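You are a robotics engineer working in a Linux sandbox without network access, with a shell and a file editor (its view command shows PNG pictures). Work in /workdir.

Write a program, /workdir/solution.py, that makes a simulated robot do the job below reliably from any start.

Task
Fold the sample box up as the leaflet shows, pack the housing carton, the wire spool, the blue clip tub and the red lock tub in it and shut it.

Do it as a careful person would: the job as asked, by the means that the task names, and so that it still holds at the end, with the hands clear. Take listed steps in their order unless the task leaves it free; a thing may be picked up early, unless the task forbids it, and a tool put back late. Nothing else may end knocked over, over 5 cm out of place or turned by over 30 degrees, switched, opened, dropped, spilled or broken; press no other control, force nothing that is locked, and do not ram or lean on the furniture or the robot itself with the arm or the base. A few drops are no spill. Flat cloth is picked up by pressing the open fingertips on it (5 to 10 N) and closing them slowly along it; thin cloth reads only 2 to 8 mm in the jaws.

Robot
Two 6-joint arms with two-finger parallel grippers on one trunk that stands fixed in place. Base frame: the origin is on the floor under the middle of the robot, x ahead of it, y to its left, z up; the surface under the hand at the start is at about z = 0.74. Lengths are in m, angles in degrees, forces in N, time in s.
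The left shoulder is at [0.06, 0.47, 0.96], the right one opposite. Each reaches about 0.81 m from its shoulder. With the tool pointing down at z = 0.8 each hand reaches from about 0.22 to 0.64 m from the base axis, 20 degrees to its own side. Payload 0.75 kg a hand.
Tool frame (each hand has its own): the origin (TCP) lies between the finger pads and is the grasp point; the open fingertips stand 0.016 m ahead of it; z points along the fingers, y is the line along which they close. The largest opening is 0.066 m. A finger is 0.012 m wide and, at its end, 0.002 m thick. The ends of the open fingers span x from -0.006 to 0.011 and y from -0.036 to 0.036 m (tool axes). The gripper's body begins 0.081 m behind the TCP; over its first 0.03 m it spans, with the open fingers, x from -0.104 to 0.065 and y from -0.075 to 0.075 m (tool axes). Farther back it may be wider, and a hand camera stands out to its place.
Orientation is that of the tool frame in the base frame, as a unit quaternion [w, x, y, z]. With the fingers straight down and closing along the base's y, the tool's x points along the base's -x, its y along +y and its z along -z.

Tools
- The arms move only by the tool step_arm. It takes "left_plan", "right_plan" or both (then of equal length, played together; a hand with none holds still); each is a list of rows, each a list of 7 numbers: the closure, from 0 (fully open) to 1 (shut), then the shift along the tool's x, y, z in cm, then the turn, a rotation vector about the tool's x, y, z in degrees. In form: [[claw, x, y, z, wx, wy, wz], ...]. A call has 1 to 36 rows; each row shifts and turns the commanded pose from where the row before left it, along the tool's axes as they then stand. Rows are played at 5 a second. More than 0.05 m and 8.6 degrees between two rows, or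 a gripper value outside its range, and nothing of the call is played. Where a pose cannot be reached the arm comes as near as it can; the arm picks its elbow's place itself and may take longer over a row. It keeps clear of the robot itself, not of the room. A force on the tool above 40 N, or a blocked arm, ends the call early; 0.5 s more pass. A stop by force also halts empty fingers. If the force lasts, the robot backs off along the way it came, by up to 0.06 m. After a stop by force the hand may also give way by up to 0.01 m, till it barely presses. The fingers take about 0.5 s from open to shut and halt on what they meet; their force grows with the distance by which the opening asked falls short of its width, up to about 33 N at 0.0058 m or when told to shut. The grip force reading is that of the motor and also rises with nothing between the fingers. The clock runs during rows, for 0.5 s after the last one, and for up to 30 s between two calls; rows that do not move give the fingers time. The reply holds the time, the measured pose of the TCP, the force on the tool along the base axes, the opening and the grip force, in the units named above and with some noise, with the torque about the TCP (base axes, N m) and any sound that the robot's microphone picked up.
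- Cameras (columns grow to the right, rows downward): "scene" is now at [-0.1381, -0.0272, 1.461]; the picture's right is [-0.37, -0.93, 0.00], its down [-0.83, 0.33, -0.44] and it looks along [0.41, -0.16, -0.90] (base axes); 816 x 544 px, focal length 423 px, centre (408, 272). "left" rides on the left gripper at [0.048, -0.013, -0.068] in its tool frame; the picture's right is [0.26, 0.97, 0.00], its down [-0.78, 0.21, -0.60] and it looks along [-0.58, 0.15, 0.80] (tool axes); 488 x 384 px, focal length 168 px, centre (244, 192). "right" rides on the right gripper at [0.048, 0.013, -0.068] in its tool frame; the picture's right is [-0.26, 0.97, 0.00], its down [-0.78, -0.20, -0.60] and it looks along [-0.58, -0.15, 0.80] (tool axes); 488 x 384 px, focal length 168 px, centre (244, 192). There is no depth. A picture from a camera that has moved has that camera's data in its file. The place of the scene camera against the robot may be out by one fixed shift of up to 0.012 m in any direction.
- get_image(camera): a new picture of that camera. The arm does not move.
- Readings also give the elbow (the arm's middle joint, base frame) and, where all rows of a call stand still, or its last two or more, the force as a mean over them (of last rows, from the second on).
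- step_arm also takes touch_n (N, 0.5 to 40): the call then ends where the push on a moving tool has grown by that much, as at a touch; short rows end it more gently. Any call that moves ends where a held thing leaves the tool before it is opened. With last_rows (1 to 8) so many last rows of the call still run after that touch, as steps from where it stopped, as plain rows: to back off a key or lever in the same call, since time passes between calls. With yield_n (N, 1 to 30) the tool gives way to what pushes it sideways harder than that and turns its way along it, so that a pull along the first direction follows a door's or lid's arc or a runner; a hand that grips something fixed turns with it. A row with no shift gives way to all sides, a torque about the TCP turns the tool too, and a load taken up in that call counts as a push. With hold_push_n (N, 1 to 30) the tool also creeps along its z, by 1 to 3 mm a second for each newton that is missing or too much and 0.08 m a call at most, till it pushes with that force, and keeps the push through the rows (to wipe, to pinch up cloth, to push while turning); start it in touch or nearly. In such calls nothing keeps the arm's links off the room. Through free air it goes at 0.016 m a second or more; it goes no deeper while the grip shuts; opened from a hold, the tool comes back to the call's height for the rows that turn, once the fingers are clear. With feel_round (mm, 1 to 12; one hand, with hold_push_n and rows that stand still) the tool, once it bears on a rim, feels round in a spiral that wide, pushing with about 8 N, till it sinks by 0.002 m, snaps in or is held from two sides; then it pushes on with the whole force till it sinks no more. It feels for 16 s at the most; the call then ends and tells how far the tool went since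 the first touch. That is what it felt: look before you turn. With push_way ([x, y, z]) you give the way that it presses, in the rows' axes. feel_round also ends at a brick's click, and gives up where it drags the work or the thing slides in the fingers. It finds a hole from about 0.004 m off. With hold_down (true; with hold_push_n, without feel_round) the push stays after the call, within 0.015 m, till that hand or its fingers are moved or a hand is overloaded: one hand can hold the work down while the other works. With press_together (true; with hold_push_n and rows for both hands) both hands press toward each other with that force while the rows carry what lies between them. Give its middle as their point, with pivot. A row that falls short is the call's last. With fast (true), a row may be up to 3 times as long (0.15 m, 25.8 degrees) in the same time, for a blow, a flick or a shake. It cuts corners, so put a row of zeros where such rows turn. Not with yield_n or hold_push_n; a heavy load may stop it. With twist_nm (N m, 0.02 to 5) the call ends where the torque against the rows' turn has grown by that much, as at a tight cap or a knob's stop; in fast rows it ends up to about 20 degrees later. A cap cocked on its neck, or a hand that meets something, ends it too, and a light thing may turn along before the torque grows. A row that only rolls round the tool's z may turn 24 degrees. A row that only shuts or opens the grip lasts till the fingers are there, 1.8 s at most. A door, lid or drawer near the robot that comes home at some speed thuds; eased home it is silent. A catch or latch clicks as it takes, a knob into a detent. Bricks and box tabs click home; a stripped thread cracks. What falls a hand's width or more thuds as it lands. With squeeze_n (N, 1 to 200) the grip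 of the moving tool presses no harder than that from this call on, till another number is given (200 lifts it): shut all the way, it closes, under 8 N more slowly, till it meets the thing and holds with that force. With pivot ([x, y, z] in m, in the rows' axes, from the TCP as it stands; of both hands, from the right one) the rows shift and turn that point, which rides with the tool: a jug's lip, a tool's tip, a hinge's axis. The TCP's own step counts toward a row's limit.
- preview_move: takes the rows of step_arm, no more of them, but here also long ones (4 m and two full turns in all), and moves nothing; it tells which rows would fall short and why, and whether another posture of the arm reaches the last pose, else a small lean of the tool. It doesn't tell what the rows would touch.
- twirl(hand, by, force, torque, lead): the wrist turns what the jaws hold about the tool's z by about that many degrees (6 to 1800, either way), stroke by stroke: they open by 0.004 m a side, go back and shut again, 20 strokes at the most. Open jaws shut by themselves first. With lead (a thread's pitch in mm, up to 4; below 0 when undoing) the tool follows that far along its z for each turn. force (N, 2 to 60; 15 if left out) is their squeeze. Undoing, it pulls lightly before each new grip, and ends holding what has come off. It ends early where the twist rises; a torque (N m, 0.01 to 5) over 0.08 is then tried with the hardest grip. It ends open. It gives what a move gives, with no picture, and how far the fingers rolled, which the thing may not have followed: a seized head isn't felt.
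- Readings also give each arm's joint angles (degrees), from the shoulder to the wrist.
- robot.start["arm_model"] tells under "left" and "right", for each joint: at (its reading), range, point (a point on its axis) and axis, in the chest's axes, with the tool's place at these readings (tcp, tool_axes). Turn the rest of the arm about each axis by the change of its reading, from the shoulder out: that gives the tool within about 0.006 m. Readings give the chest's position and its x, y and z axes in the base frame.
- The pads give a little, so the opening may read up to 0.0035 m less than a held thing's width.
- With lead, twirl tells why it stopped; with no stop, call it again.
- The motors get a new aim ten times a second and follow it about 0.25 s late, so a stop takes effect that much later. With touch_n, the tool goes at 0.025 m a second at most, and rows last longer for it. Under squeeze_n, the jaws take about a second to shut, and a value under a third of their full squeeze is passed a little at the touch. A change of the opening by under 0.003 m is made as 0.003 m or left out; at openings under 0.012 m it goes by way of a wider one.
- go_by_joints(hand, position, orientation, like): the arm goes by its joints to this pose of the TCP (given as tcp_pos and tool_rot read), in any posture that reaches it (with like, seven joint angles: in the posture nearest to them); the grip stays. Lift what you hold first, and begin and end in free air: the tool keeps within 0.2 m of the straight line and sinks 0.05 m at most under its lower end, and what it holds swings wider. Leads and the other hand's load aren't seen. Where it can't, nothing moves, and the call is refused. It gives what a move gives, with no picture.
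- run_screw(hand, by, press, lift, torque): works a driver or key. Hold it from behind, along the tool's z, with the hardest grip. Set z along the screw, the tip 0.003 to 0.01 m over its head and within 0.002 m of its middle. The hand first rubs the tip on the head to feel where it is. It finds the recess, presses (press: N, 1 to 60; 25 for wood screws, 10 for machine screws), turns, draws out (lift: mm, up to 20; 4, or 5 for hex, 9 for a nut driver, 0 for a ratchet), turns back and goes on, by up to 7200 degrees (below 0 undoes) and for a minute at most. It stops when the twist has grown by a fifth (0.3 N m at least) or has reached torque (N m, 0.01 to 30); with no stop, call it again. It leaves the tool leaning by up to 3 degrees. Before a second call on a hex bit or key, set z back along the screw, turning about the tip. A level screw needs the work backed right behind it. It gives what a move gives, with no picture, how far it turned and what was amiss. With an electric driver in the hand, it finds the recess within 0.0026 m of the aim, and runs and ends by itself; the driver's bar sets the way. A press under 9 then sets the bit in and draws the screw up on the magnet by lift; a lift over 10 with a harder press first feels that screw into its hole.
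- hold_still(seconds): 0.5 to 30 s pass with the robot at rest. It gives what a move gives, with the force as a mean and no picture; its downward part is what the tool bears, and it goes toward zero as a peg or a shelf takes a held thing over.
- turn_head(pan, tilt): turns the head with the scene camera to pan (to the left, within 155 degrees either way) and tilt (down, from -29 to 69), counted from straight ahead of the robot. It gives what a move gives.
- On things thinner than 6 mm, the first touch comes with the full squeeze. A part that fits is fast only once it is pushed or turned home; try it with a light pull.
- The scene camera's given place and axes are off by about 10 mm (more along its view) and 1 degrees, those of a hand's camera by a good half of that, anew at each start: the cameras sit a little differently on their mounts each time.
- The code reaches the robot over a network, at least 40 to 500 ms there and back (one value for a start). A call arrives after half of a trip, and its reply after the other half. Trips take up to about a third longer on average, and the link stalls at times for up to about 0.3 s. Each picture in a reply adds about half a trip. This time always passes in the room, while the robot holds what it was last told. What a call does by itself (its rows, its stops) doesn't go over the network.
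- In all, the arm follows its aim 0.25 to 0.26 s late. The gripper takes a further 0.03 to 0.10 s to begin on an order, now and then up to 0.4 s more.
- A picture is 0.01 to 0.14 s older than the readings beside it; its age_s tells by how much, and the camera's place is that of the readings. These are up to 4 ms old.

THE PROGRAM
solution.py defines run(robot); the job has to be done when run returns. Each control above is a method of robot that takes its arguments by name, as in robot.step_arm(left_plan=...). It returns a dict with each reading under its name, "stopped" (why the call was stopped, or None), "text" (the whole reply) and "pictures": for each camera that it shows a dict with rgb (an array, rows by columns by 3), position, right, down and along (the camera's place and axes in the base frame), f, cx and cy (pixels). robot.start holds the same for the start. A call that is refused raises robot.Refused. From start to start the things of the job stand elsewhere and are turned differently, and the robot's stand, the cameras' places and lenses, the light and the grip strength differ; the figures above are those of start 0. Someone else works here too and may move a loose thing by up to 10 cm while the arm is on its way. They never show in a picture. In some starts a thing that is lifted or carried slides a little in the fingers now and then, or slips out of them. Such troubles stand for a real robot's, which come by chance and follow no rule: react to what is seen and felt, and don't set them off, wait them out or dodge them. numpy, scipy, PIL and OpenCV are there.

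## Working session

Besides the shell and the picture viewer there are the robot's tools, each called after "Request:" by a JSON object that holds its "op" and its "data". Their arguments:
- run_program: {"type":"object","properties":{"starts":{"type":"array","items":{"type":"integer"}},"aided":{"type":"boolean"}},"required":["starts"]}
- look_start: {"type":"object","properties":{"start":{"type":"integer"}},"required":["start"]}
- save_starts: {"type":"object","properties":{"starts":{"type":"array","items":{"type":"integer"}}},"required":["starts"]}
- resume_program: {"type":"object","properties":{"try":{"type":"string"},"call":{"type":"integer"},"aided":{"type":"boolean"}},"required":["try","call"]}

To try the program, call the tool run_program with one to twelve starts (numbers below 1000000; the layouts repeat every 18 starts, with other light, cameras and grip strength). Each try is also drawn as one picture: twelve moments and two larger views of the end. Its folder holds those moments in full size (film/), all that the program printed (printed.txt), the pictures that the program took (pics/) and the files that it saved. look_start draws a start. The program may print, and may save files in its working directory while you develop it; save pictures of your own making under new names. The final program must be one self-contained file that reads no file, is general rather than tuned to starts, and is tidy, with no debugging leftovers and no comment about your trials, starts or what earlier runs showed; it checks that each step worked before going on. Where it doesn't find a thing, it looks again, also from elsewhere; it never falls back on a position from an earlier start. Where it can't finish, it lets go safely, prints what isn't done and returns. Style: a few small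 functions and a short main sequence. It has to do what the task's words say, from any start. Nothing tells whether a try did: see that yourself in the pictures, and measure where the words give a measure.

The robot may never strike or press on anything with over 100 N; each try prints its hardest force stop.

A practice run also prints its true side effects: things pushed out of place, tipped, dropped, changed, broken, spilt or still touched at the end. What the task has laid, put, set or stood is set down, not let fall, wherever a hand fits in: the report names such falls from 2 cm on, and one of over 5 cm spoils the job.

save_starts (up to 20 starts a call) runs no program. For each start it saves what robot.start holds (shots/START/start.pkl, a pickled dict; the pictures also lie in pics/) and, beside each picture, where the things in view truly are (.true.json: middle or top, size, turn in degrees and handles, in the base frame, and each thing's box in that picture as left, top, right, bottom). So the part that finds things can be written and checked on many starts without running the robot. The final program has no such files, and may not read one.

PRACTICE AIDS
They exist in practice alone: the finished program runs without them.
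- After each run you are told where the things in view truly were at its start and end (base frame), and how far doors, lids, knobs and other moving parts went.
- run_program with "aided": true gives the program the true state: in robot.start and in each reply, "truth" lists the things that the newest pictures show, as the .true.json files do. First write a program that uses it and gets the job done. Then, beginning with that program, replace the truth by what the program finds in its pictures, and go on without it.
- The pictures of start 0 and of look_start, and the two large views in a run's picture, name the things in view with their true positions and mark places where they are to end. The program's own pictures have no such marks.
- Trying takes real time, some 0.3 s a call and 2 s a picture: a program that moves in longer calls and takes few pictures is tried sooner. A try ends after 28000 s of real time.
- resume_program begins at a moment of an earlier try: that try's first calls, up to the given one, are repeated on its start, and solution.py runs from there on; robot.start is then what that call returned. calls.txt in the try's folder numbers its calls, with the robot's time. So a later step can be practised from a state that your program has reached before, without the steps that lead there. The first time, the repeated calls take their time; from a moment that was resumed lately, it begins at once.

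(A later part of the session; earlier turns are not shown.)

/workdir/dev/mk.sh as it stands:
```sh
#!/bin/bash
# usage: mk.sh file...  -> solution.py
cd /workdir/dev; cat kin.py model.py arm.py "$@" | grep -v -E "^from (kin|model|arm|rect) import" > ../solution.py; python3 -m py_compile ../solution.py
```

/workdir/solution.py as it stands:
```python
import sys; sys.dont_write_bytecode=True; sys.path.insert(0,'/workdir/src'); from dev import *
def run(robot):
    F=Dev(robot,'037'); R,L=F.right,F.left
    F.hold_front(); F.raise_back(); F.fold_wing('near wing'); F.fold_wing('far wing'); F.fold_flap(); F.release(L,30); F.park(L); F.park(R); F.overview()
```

```bash
cd /workdir; ls; ls runs | tail -5; wc -l src/*.py; cat src/mk.sh; cat src/e11.py
```

```text
__pycache__
dev
pics
runs
shots
solution.py
src
start0
v
033_start17
034_start17
035_start17
036_start17
037_start17
    92 src/a_base.py
   178 src/b_arm.py
   137 src/c_box.py
   196 src/d_see.py
    60 src/dev.py
    11 src/e1.py
    10 src/e10.py
     3 src/e11.py
    25 src/e2.py
    13 src/e3.py
    26 src/e4.py
     8 src/e5.py
     7 src/e6.py
     8 src/e7.py
     3 src/e8.py
     8 src/e9.py
    96 src/e_look.py
   252 src/f_fold.py
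   951 src/lib.py
    15 src/t1.py
     7 src/t2.py
  2106 total
#!/bin/bash
cd /workdir/src; cat a_base.py b_arm.py c_box.py d_see.py e_look.py f_fold.py > lib.py; (echo "import sys; sys.dont_write_bytecode=True; sys.path.insert(0,'/workdir/src'); from dev import *"; cat "$@") > ../solution.py; python3 -B -c "import dev"
def run(robot):
    F=Dev(robot,'037'); R,L=F.right,F.left
    F.hold_front(); F.raise_back(); F.fold_wing('near wing'); F.fold_wing('far wing'); F.fold_flap(); F.release(L,30); F.park(L); F.park(R); F.overview()
```

```bash
cd /workdir; cat src/a_base.py src/b_arm.py
```

```text
"""Fold the sample box, pack the four parts in it and shut it.

Lengths are in mm, angles in degrees (joints in radians); poses are 4 x 4 matrices.
"""
from collections import namedtuple
from itertools import product

import cv2
import numpy as np
from scipy.optimize import least_squares
from scipy.spatial.transform import Rotation

X, Y, Z = np.eye(3)
TABLE = 740.0
CARD = 3.0
OPEN = 66.0


class Trouble(Exception):
    """A step did not work."""


# ---------------------------------------------------------------- geometry

def sin(angle):
    return np.sin(np.radians(angle))


def cos(angle):
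    return np.cos(np.radians(angle))


def unit(v):
    return v / (np.linalg.norm(v, axis=-1, keepdims=True) + 1e-12)


def pose_of(rot, pos):
    pose = np.eye(4)
    pose[:3, :3], pose[:3, 3] = rot, pos
    return pose


def shift(x=0.0, y=0.0, z=0.0):
    return pose_of(np.eye(3), (x, y, z))


def turn(axis, angle=1.0):
    return pose_of(cv2.Rodrigues(np.radians(angle) * np.asarray(axis, float))[0], 0)


def inv(pose):
    return pose_of(pose[:3, :3].T, -pose[:3, :3].T @ pose[:3, 3])


def apply(pose, points):
    return np.asarray(points) @ pose[:3, :3].T + pose[:3, 3]


def rotvec(pose):
    return Rotation.from_matrix(pose[:3, :3]).as_rotvec(degrees=True)


def blend(a, b, t):
    return pose_of((a @ turn(rotvec(inv(a) @ b), t))[:3, :3], (1 - t) * a[:3, 3] + t * b[:3, 3])


def sweep(start, end, step=6.0):
    return np.linspace(start, end, int(abs(end - start) / step) + 2)


def tip(camera=1, finger=0.0):
    """The hand pointing down, closing along x, with a fingertip place at the origin.

    camera: the side (+y or -y) its camera is on; finger: that place's x from the jaws' middle.
    """
    axes = np.c_[camera * Y, camera * X, -Z]
    return shift(-finger) @ pose_of(axes, 0) @ shift(-3.4, 0, -16)



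def camera_pose(picture):
    axes = Rotation.from_matrix(np.c_[picture["right"], picture["down"], picture["along"]])
    return pose_of(axes.as_matrix(), 1e3 * np.array(picture["position"]))


def nudge(twist, pivot=(0, 0, 0)):
    """A small shift and turn (six numbers) about a pivot."""
    return shift(*twist[:3]) @ shift(*pivot) @ turn(twist[3:6]) @ inv(shift(*pivot))


def twist_of(change, pivot=(0, 0, 0)):
    return np.r_[apply(change, pivot) - pivot, rotvec(change)]

# ---------------------------------------------------------------- arms

Step = namedtuple("Step", "pose gap push rows pace on", defaults=(None, None, None, 1, 20.0, 0.0))
JOINTS = [0, 1, 3, 4, 5, 6]
ELBOW_UP = np.radians([50, 25, 75, 0, 70, 0])
STIFFNESS = 1e3 * np.array([55, 265, 227, 12, 37, 12])


class Arm:
    """One arm; its commands allow for joint offsets, sag, friction and the wanted push."""

    def __init__(self, name, start):
        model, chest = start["arm_model"][name], np.array(start["chest position"])
        self.name = name
        self.zero = np.radians(model["at"])[JOINTS]
        self.limits = np.radians(model["range"])[JOINTS]
        self.points = 1e3 * (np.array(model["point"])[JOINTS] + chest)
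        self.axes = unit(np.array(model["axis"])[JOINTS])
        axes = Rotation.from_matrix(np.transpose(model["tool_axes"])).as_matrix()
        self.home = pose_of(axes, 1e3 * (model["tcp"] + chest))
        self.shoulder = self.points[0]
        self.offset = np.zeros(6)
        self.read(start)
        self.given_mount = self.mount = inv(self.reading) @ camera_pose(start["pictures"][name])
        self.gap = self.opening
        self.settle(self.reading, self.joints)

    def read(self, reply):
        w, x, y, z = reply[self.name + "_tool_rot"]
        rot = Rotation.from_quat([x, y, z, w]).as_matrix()
        self.reading = pose_of(rot, 1e3 * np.array(reply[self.name + "_tcp_pos"]))
        self.joints = self.refine(np.radians(reply[self.name + "_joint angles"])[JOINTS],
                                  self.reading)
        self.opening = 1e3 * reply[self.name + "_opening"]
        self.grip = reply[self.name + "_grasp_force"]

    def settle(self, command, joints):
        self.command, self.wanted, self.heading = command, joints, np.zeros(6)
        self.aim, self.wrench = self.forward(joints + self.offset)[0], np.zeros(6)

    def forward(self, joints):
        """The tool's pose and Jacobian at these joint angles."""
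        pose, points, axes = np.eye(4), [], []
        for point, axis, angle in zip(self.points, self.axes, np.degrees(joints - self.zero)):
            points.append(apply(pose, point))
            axes.append(pose[:3, :3] @ axis)
            rot = turn(axis, angle)[:3, :3]
            pose = pose @ pose_of(rot, point - rot @ point)
        pose = pose @ self.home
        return pose, np.c_[np.cross(axes, pose[:3, 3] - points), axes].T

    def refine(self, joints, pose, damping=1e-4):
        """One Newton step of the joints towards this pose."""
        weights = np.repeat([1e-3, 1], 3)
        now, jac = self.forward(joints)
        error = weights * np.r_[pose[:3, 3] - now[:3, 3], np.radians(rotvec(pose @ inv(now)))]
        jac = weights[:, None] * jac
        change = np.linalg.solve(jac.T @ jac + damping * np.eye(6), jac.T @ error)
        return joints + change / max(1, np.abs(change).max() / 0.3)

    def inverse(self, pose, near=None):
        """Joint readings at which the tool truly has this pose."""
        joints = (ELBOW_UP if near is None else near) + self.offset
        for _ in range(60):
            joints, before = self.refine(joints, pose, 1e-6), joints
            if np.abs(joints - before).max() < 1e-4:
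                break
        miss = np.linalg.norm(self.forward(joints)[0][:3, 3] - pose[:3, 3])
        joints = joints - self.offset
        if near is None:
            joints = (joints + np.pi) % (2 * np.pi) - np.pi
        if miss > 0.1 or (joints < self.limits[:, 0]).any() or (joints > self.limits[:, 1]).any():
            raise Trouble(f"the {self.name} hand cannot reach {pose[:3, 3].round()}")
        return joints

    def margin(self, path):
        """How far (degrees) the joints stay from their limits along a path of poses."""
        joints, least = None, np.inf
        try:
            for pose in path:
                joints = self.inverse(pose, joints)
                least = min(least, np.abs(joints[:, None] - self.limits).min())
        except Trouble:
            return -1.0
        return np.degrees(least)

    def easiest(self, paths):
        return max(paths, key=lambda key: self.margin(paths[key]))

    @property
    def pose(self):
        return self.forward(self.joints + self.offset)[0]

    def command_for(self, joints, heading, wrench):
        jac = self.forward(joints)[1]
        lever = -jac[2] / 1e3
        sag = np.array([0, 2.7, 0.9, 2.6, 1.8, 0]) * lever
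        friction = np.array([0.18, 0.25 + 1.7 * abs(lever[1]), 0.48, 0.18, 0.28, 0.24])
        lead = np.radians(friction * heading - sag) + jac.T @ wrench / STIFFNESS
        return self.forward(joints + lead)[0]

    def row(self, pose, gap, wrench):
        joints = self.inverse(pose, self.wanted)
        self.heading = np.clip(self.heading + np.degrees(joints - self.wanted) / 0.06, -1, 1)
        command = self.command_for(joints, self.heading, wrench)
        change = inv(self.command) @ command
        self.command, self.wanted = command, joints
        closure = 1.0 if gap < 10 else max(0.0, 1 - gap / OPEN)
        return [float(v) for v in (closure, *change[:3, 3] / 10, *rotvec(change))]

    def rows(self, steps):
        rows = []
        for step in steps:
            pose = self.aim if step.pose is None else step.pose
            gap = self.gap if step.gap is None else step.gap
            wrench = self.wrench
            if step.push is not None:
                force = -step.push * Z if np.isscalar(step.push) else np.array(step.push)
                wrench = np.r_[force, np.cross(pose[:3, :3] @ (3.4, step.on, 16), force)]
            change = inv(self.aim) @ pose
            count = int(np.ceil(max(step.rows, np.linalg.norm(change[:3, 3]) / step.pace,
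                                    np.linalg.norm(rotvec(change)) / 6.01)))
            for t in np.arange(1, count + 1) / count:
                rows.append(self.row(blend(self.aim, pose, t), self.gap + t * (gap - self.gap),
                                     self.wrench + t * (wrench - self.wrench)))
            self.aim, self.gap, self.wrench = pose, gap, wrench
        return rows


class Body:
    """Both arms and the link to the robot."""

    def __init__(self, robot, start):
        self.robot = robot
        self.left, self.right = Arm("left", start), Arm("right", start)

    def take(self, reply):
        self.reply = reply
        self.left.read(reply)
        self.right.read(reply)

    def jump(self, arm, pose):
        """Go through free air by the joints; this also pins down the commanded pose."""
        joints = arm.inverse(pose)
        command = arm.command_for(joints, np.zeros(6), np.zeros(6))
        x, y, z, w = Rotation.from_matrix(command[:3, :3]).as_quat().tolist()
        self.take(self.robot.go_by_joints(
            hand=arm.name, position=(command[:3, 3] / 1e3).tolist(), orientation=[w, x, y, z],
            like=np.degrees(np.insert(joints, 2, 0)).tolist()))
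        arm.settle(command, joints)

    def move(self, arm, *steps, **options):
        self.move_both({arm: steps}, **options)

    def move_both(self, plans, **options):
        plans = {arm: arm.rows(steps) for arm, steps in plans.items()}
        count = max(map(len, plans.values()))
        for rows in plans.values():
            rows += [rows[-1][:1] + [0.0] * 6] * (count - len(rows))
        for i in range(0, count, 36):
            part = {arm.name + "_plan": rows[i:i + 36] for arm, rows in plans.items()}
            self.take(self.robot.step_arm(**part, **options))
            if self.reply["stopped"] or "out of reach" in self.reply["text"]:
                for arm in plans:
                    arm.settle(arm.command_for(arm.joints, np.zeros(6), np.zeros(6)), arm.joints)
                    arm.gap = arm.opening
                raise Trouble(self.reply["stopped"] or "a hand fell short")

    def stroke(self, arm, step):
        """A step in which the card may slide out from between the fingers."""
        for _ in range(3):
            try:
                return self.move(arm, step)
            except Trouble as trouble:
                if "left the tool" not in str(trouble):
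                    raise
```

```bash
cd /workdir; cat src/c_box.py src/f_fold.py
```

```text
# ---------------------------------------------------------------- the box

def both_sides(half):
    return half + [(x, -y) for x, y in reversed(half)]


def mirrored(outline):
    return [(x, -y) for x, y in reversed(outline)]


def ear(length):
    return [(0, 2.9), (length, 2.9), (length, 35.2), (length - 20.4, 45.3), (0, 45.3)]


WING = [(0, 4.4), (16.2, 12.6), (28.7, 28.4), (39.3, 49.1), (39.3, 131.4), (0, 146.7)]
# Each panel: parent, hinge place and heading in the parent, outline. A panel's x runs away
# from its hinge and its z is the normal of its inner face. The base's y points to the front wall.
PANELS = {
    "base": (None, (0, 0), 0, both_sides([(-86.5, -81.5), (86.5, -81.5)])),
    "far side": ("base", (86.5, 0), 0, both_sides([(0, -78), (47.2, -78)])),
    "near side": ("base", (-86.5, 0), 180, both_sides([(0, -78), (47.2, -78)])),
    "far front ear": ("far side", (0, 78), 90, mirrored(ear(60))),
    "far back ear": ("far side", (0, -78), -90, ear(55.2)),
    "near front ear": ("near side", (0, -78), -90, ear(60)),
    "near back ear": ("near side", (0, 78), 90, mirrored(ear(55.2))),
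    "front": ("base", (0, 81.5), 90, both_sides([(0, -87.9), (47, -87.9)])),
    "top": ("front", (47, 0), 0, both_sides([(0, -87.9), (6.8, -87.9)])),
    "inner": ("top", (6.8, 0), 0, both_sides([(0, -82.8), (44.8, -82.8)])),
    "back": ("base", (0, -81.5), -90, both_sides([(0, -86.6), (47.1, -86.6)])),
    "lid": ("back", (47.1, 0), 0, both_sides([(0, -82), (152.9, -82)])),
    "flap": ("lid", (152.9, 0), 0, both_sides([(0, -77.8), (39.2, -65.8)])),
    "far wing": ("lid", (0, 82), 90, mirrored(WING)),
    "near wing": ("lid", (0, -82), -90, WING),
}
HINGES = list(PANELS)[1:]
SLOT = [(29.6, 72.6), (29.6, 76.4), (65.3, 76.4), (65.3, 72.6)]
CUTS = {
    "base": [SLOT, [(-x, y) for x, y in reversed(SLOT)]],
    "inner": [both_sides([(0, -82.8), (44.8, -82.8), (44.8, -64.3), (47.8, -64.3),
                          (47.8, -30.7), (44.8, -30.7)])],
}
Edges = namedtuple("Edges", "points outward along motion")


def lying(x, y, yaw):
    return shift(x, y, TABLE + CARD / 2) @ turn(Z, yaw)


class Box:
    """Where the blank lies and how far each crease is folded."""

    def __init__(self, pose, angles=None):
        self.pose, self.angles = pose, dict.fromkeys(HINGES, 0.0) | (angles or {})

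    def bent(self, **angles):
        return Box(self.pose, self.angles | angles)

    def frame(self, name, angle=None):
        parent, place, heading, _ = PANELS[name]
        if parent is None:
            return self.pose
        angle = self.angles[name] if angle is None else angle
        return self.frame(parent) @ shift(*place) @ turn(Z, heading) @ turn(Y, -angle)


    def frames(self):
        return np.array([self.frame(name) for name in PANELS])

    def nudged(self, change, pivot):
        angles = {name: self.angles[name] + step for name, step in zip(HINGES, change[6:])}
        return Box(nudge(change, pivot) @ self.pose, angles)

    def covers(self, eye, points):
        """For each panel and point: whether the panel lies between the eye and the point."""
        covered = []
        for frame, (*_, outline) in zip(self.frames(), PANELS.values()):
            start, ends = apply(inv(frame), eye), apply(inv(frame), points)
            share = (start[2] - np.sign(start[2]) * CARD / 2) / (start[2] - ends[:, 2] + 1e-9)
            hits = start + share[:, None] * (ends - start)
            covered.append((share > 0) & (share < 0.99) & inside(outline, hits))
        return np.array(covered)

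    def edges(self, eye):
        """The cut edges that can be seen from the eye."""
        points, outward, owner = CUT_EDGES
        frames = self.frames()
        rot, origin = frames[owner, :3, :3], frames[owner, :3, 3]
        points = np.einsum("nij,nj->ni", rot, points) + origin
        facing = (unit(eye - points) * rot[:, :, 2]).sum(1)
        normal = rot[:, :, 2] * np.sign(facing)[:, None]
        points = points + normal * CARD / 2
        outward = np.einsum("nij,nj->ni", rot, outward)
        seen = (np.abs(facing) > 0.15) & ~self.covers(eye, points).any(0)
        motion = np.cross(points[:, None] - frames[1:, :3, 3], frames[1:, :3, 1])
        motion *= np.radians(1) * CARRIED[owner][:, :, None]
        return Edges(*(v[seen] for v in (points, outward, np.cross(normal, outward), motion)))


def inside(outline, points):
    corners = np.array(outline, float)
    sides, rays = np.roll(corners, -1, 0) - corners, points[:, None, :2] - corners
    return (sides[:, 0] * rays[..., 1] > sides[:, 1] * rays[..., 0]).all(1)


def lineage(name):
    return [name] + lineage(PANELS[name][0]) if name else []


def dots(line, spacing):
    """Points along a line of corners, and the line's direction at each."""
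    line = np.array(line, float)
    points, along = [], []
    for a, b in zip(line, line[1:]):
        count = max(1, int(np.linalg.norm(b - a) / spacing))
        points += list(np.linspace(a, b, count + 2)[1:-1])
        along += [unit(b - a)] * count
    return np.array(points), np.array(along)


def cut_edges():
    """Points on the blank's cut edges, their outward directions and their panels' numbers."""
    flat, found = Box(np.eye(4)).frames(), []
    outlines = [outline for *_, outline in PANELS.values()]
    for number, name in enumerate(PANELS):
        for line in CUTS.get(name, [outlines[number]]):
            points, along = dots([(x, y, 0) for x, y in line + line[:1]], 4)
            outward = np.cross(along, Z)
            beyond = apply(flat[number], points + outward / 2)
            joined = np.any([inside(outline, apply(inv(frame), beyond)) for frame, outline
                             in zip(flat, outlines)], 0) & (name != "base")
            found.append((points[~joined], outward[~joined], np.full((~joined).sum(), number)))
    return [np.concatenate(part) for part in zip(*found)]


CUT_EDGES = cut_edges()
CARRIED = np.array([[hinge in lineage(name) for hinge in HINGES] for name in PANELS])


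# ---------------------------------------------------------------- folding

def pinching(panel, reach, along=0.0, camera=1, slant=0.0):
    """The hand taking a panel by its faces, its fingertips `reach` from the hinge."""
    return panel @ shift(reach, along) @ turn(Z, slant) @ turn(Y, 90) @ tip(camera)


def length_of(name):
    return max(x for x, _ in PANELS[name][3])


def sprung(angle):
    """Where a crease comes to rest after a fold to this angle."""
    return max(0.0, 0.56 * (angle - 9))


CAMERA = 1


class Folder(Looker):
    def flip(self, arm, name, along, camera):
        """Pin the crease with one finger, squeeze the panel's edge with the other, roll it up."""
        rest = self.box.angles[name]
        press, squeeze, rolls = (17, 12, (8, 17, 30)) if rest < 8 else (11, 8, (22, 45))
        gap = min(OPEN, length_of(name) + 9)

        def hand(x, z, lean, gap):
            crease = self.box.frame(name, 0) @ shift(x, along, z + CARD / 2)
            return crease @ turn(Y, -lean) @ tip(camera, -gap / 2)

        self.move(arm, Step(hand(-2.5, 0, -3.2, gap), gap, pace=9),
                  Step(push=press + 3, on=-camera * gap / 5, rows=2))
        self.move(arm, Step(gap=0), Step(rows=2), squeeze_n=squeeze)
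        x = apply(inv(self.box.frame(name, 0)) @ arm.pose, (0, -camera * arm.opening / 2, 16))[0]
        for lean in rolls:
            self.move(arm, Step(hand(x, 0, lean, arm.opening), push=press,
                                on=-0.45 * camera * arm.opening, rows=3))
            if arm.opening < length_of(name) * cos(rest) - 9:
                break
        arm.gap = gap = arm.opening
        self.move(arm, Step(push=4, rows=2),
                  Step(hand(x, 4, lean, gap + 6), gap + 6, push=0, rows=2),
                  Step(hand(x, 8, lean, gap + 16), gap + 16, rows=2),
                  Step(hand(x, 50, 0, gap + 16)), squeeze_n=200)
        self.see(arm, **{name: (rest, sprung(rest + lean + 3))})

    def take_wall(self, arm, name, along, camera, slant=0):
        """Close the jaws on a slightly raised panel, which stands it up; returns the grip's reach."""
        angle, length = self.box.angles[name], length_of(name)
        lean = np.clip(43 - angle, 0, 15)
        edge = self.box.frame(name) @ shift(length, along) @ turn(Y, angle + lean)
        depth = min((length * sin(angle) - 1 - 5 * abs(sin(slant))) / cos(lean),
                    (length - 10) * sin(angle + lean))
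        gap = depth * cos(angle + lean) / sin(angle + lean) + 16
        around = edge @ shift(6, 0, -depth) @ turn(X, -slant) @ tip(camera, gap / 2)
        reach = length - 1 - depth
        self.move(arm, Step(around @ shift(z=-35), gap), Step(around, pace=8),
                  Step(pinching(self.box.frame(name, 90 - lean), reach, along, camera, slant), 8,
                       rows=7),
                  Step(gap=0, rows=3))
        return apply(inv(self.box.pose) @ arm.pose, (3.4, 0, 16))[2] / cos(lean)

    def raise_panel(self, arm, name, along, camera, slant=0):
        over = self.box.frame(name, 0) @ shift(25, along, 45) @ tip(camera)
        self.jump(arm, shift(z=25) @ over)
        self.move(arm, Step(over, OPEN))
        self.see(arm)
        for _ in range(7):
            if self.box.angles[name] > 26:
                return self.take_wall(arm, name, along, camera, slant)
            self.flip(arm, name, along, camera)
        raise Trouble(f"the {name} would not come up")

    def overfold(self, arm, name, along, camera, reach):
        """Roll a pinched wall over, press it nearly flat so that it keeps its fold, and stand it up."""
        crease = self.box.frame(name, 0)

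        def held(angle, **options):
            return Step(pinching(self.box.frame(name, angle), reach, along, camera), **options)

        def pressed(angle, lean, gap, force):
            place = apply(inv(crease) @ self.box.frame(name, angle), (reach, along, -CARD / 2))
            return Step(crease @ shift(*place) @ turn(Y, -lean) @ tip(camera, gap / 2), gap, force,
                        on=camera * gap / 2, rows=3)

        self.move(arm, *[held(a, push=3) for a in sweep(75, 130)])
        self.move(arm, pressed(142, 27, 20, 8))
        self.move(arm, pressed(165, 6, 32, 13), Step(rows=25))
        self.move(arm, pressed(142, 20, 24, 7), pressed(120, 12, 20, 2), held(97, gap=12, push=0, rows=3),
                  Step(gap=0, rows=3))
        self.box = self.box.bent(**{name: 95})

    def fold_side(self, name, along, camera):
        self.overfold(self.right, name, along, camera, self.raise_panel(self.right, name, along, camera))

    def carry(self, arm, goal):
        self.move(arm, Step(goal @ inv(self.box.pose) @ shift(z=2) @ arm.aim, pace=12))
        self.box = Box(goal, self.box.angles)

    def pin(self, arm, y, lean=0, force=12):
        """Hold the blank down with the fingertips, the hand leaning to its own side."""
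        side = np.sign(arm.shoulder[1])
        down = shift(0, y, CARD / 2) @ turn(X, -lean * side) @ tip(-side)
        self.jump(arm, shift(z=110) @ self.box.pose @ down)
        self.move(arm, Step(shift(z=80) @ self.box.pose @ down, 60))
        self.see(arm)
        self.move(arm, Step(self.box.pose @ down, 0, pace=12), Step(push=force, rows=2))

    def unpin(self, arm):
        self.move(arm, Step(push=0), Step(shift(z=100) @ arm.aim))

    def grasp(self, arm, grip):
        """Pinch a standing panel; grip gives the hand's pose for the box as last seen."""
        self.jump(arm, grip() @ shift(z=-75))
        self.move(arm, Step(grip() @ shift(z=-60), 40))
        self.see(arm)
        self.move(arm, Step(grip() @ shift(z=-30)), Step(grip(), pace=10), Step(gap=0, rows=4))

    def release(self, arm, gap=24):
        self.move(arm, Step(gap=gap, push=0, rows=3), Step(arm.aim @ shift(z=-60)),
                  Step(gap=60, rows=2))

    def fold_ear(self, arm, name):
        """Pinch an ear from above and roll it well past its place."""
        side, up = PANELS[name][0], np.sign(PANELS[name][3][0][1])

        def held(angle, camera):
            return pinching(self.box.bent(**{side: 87}).frame(name, angle), 33, 24 * up, camera, 90 * up)

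        start = self.box.angles[name]
        camera = arm.easiest({c: [held(a, c) for a in (start, 80, 146)] for c in (1, -1)})
        self.grasp(arm, lambda: held(start, camera))
        self.move(arm, *[Step(held(a, camera)) for a in sweep(start, 146)], Step(rows=25),
                  *[Step(held(a, camera)) for a in sweep(146, 84)])
        self.release(arm)
        self.see(arm, **{name: (0, 45, 80)})

    def hold_side(self, arm, name, along=0):
        def held(camera):
            return pinching(self.box.frame(name, 88), 24, along, camera)

        camera = arm.easiest({c: [held(c)] for c in (1, -1)})
        self.grasp(arm, lambda: held(camera))

    def under_front(self, x, z, lean, gap, along=0):
        """The left hand leaning outward, its inner fingertip placed from the front crease."""
        crease = self.box.frame("front", 0)
        return crease @ shift(x, along, z) @ turn(Y, lean) @ tip(CAMERA, -gap / 2)

    def pushing(self, front, top, inner, lean, gap, force, along=0):
        wall = self.box.bent(front=front, top=top, inner=inner).frame("inner")
        x, _, z = apply(inv(self.box.frame("front", 0)) @ wall, (26, 0, -3))
        return Step(self.under_front(x, z, lean, gap, along), gap, force * wall[:3, 2], pace=7)

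    def lift_front(self):
        """Lift the blank by a side, get a finger under the front wall and bend it up."""
        left, right = self.left, self.right
        self.jump(left, self.under_front(130, 90, 42, 0, 35))
        self.hold_side(right, "near side", 30)
        grip = right.aim
        self.move_both({right: [Step(shift(z=60) @ grip, pace=8)],
                        left: [Step(self.under_front(125, 10, 42, 0, 35), 0, pace=10)]})
        self.move(left, Step(self.under_front(72, 9, 42, 0, 35), pace=8))
        self.move_both({right: [Step(grip, rows=8), Step(push=10, rows=2)],
                        left: [Step(rows=3), self.pushing(20, 4, 4, 42, 0, 1, 35)._replace(rows=6)]})
        self.move(left, *[self.pushing(a, 5, 4, 42, 0, a / 30, 35) for a in (32, 45, 60)],
                  Step(rows=5), Step(self.under_front(105, 35, 42, 0, 35), push=0, pace=12),
                  Step(self.under_front(135, 60, 42, 0)))
        self.release(right)
        self.see(right, front=(0, 30))

    def fold_front(self):
        """Raise the front wall and roll the inner wall over the ears."""
        left, right = self.left, self.right
        self.pin(right, -36, 22, 15)
        self.move(left, Step(self.under_front(115, 20, 40, 0), pace=12), self.pushing(22, 1, 1, 40, 0, 0),
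                  *[self.pushing(a, 5, 4, 40, 0, a / 30) for a in (35, 50, 65)])
        self.move(left, self.pushing(80, 6, 5, 40, 30, 3), self.pushing(90, 12, 8, 40, 38, 3),
                  self.pushing(90, 30, 12, 40, 38, 4))
        for way in [(86, 52, 13, 38, 46, 4), (79, 75, 15, 34, 50, 5), (79, 88, 24, 28, 50, 5),
                    (81, 90, 42, 18, 46, 5), (86, 90, 62, 0, 34, 4)]:
            self.move(left, self.pushing(*way))
        self.picture(left)
        self.move(left, Step(self.under_front(-8.3, 24, 0, 9.8), 12, (0, 0, 0), rows=5), Step(gap=0, rows=4))
        self.move(left, Step(push=-4 * self.box.pose[:3, 1] - 4 * Z, rows=3), Step(rows=3))
        self.release(left, 30)
        self.see(left, front=(60, 90), top=(90,), inner=(90,))

    def hold_front(self):
        self.grasp(self.left, lambda: self.under_front(-3.4, 20, 0, 0))

    def raise_back(self):
        """Tip the tray forward so that the flap can be pinched, and pull the back wall up by it."""
        left, right = self.left, self.right
        level, grip = self.box, left.aim
        edge = level.pose @ shift(0, 83, -CARD / 2)

        def tipped(angle):
            return edge @ turn(X, -angle) @ inv(edge)

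        def flap(tilt, back, lid, camera):
            box = Box(tipped(tilt) @ level.pose, level.angles).bent(back=back, lid=lid)
            return pinching(box.frame("flap"), 16, 0, camera)

        camera = right.easiest({c: [flap(35, -6, -3, c), flap(0, 45, 0, c), flap(0, 88, 14, c)] for c in (1, -1)})
        self.move(left, *[Step(tipped(a) @ grip) for a in sweep(0, 35, 4)])
        self.jump(right, flap(35, -6, -3, camera) @ shift(z=-70))
        self.picture(right)
        self.move(right, Step(flap(35, -6, -3, camera) @ shift(z=-30), OPEN),
                  Step(flap(35, -6, -3, camera), pace=10), Step(gap=0, rows=4))
        way = np.linspace((35, -6, -3), (0, 50, 4), 14)
        self.move_both({left: [Step(tipped(a) @ grip) for a, *_ in way] + [Step(push=12, rows=2)],
                        right: [Step(flap(*angles, camera), pace=40) for angles in way]})
        self.move(right, *[Step(flap(0, *angles, camera)) for angles in np.linspace((50, 4), (88, 14), 12)],
                  Step(rows=10))
        self.move(right, *[Step(flap(0, *angles, camera)) for angles in np.linspace((88, 14), (42, 8), 12)])
        self.release(right, 50)
        self.see(right, back=(30, 45), lid=(8,))

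    def fold_wing(self, name):
        """Pinch a wing from its front end and roll it over."""
        arm, up = self.right, np.sign(PANELS[name][3][0][1])

        def held(angle, camera, back=None):
            panel = self.box.bent(back=back or self.box.angles["back"]).frame(name, angle)
            return pinching(panel, 25, 114 * up, camera, 80 * up)

        start = self.box.angles[name]
        camera = arm.easiest({c: [held(start, c), held(70, c, 60), held(130, c, 60), held(75, c)] for c in (1, -1)})
        self.grasp(arm, lambda: held(start, camera))
        self.move(arm, *[Step(held(a, camera, 60)) for a in sweep(start, 130)], Step(rows=25))
        self.move(arm, *[Step(held(a, camera, 60)) for a in sweep(130, 80)], Step(held(75, camera)))
        self.release(arm, 30)
        self.see(arm, **{name: (0, 45, 75)})

    def fold_flap(self):
        """Pinch the flap, lay the lid back on the table and roll the flap over."""
        arm = self.right
        start = [self.box.angles[name] for name in ("back", "lid", "flap")]

        def held(back, lid, flap, camera):
            return pinching(self.box.bent(back=back, lid=lid).frame("flap", flap), 16, 0, camera)

        camera = arm.easiest({c: [held(*start, c), held(3, 0, 80, c), held(3, 0, 140, c)] for c in (1, -1)})
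        self.grasp(arm, lambda: held(*[self.box.angles[name] for name in ("back", "lid", "flap")], camera))
        self.move(arm, *[Step(held(*angles, camera)) for angles in np.linspace(start, (3, 0, 80), 14)])
        self.move(arm, *[Step(held(2, 0, a, camera), push=3) for a in sweep(80, 140)], Step(rows=25))
        self.move(arm, *[Step(held(*angles, camera), push=0) for angles in np.linspace((3, 0, 140), (28, 4, 80), 12)])
        self.release(arm, 40)
        self.see(arm, back=(15, 35), flap=(0, 45, 80))
```

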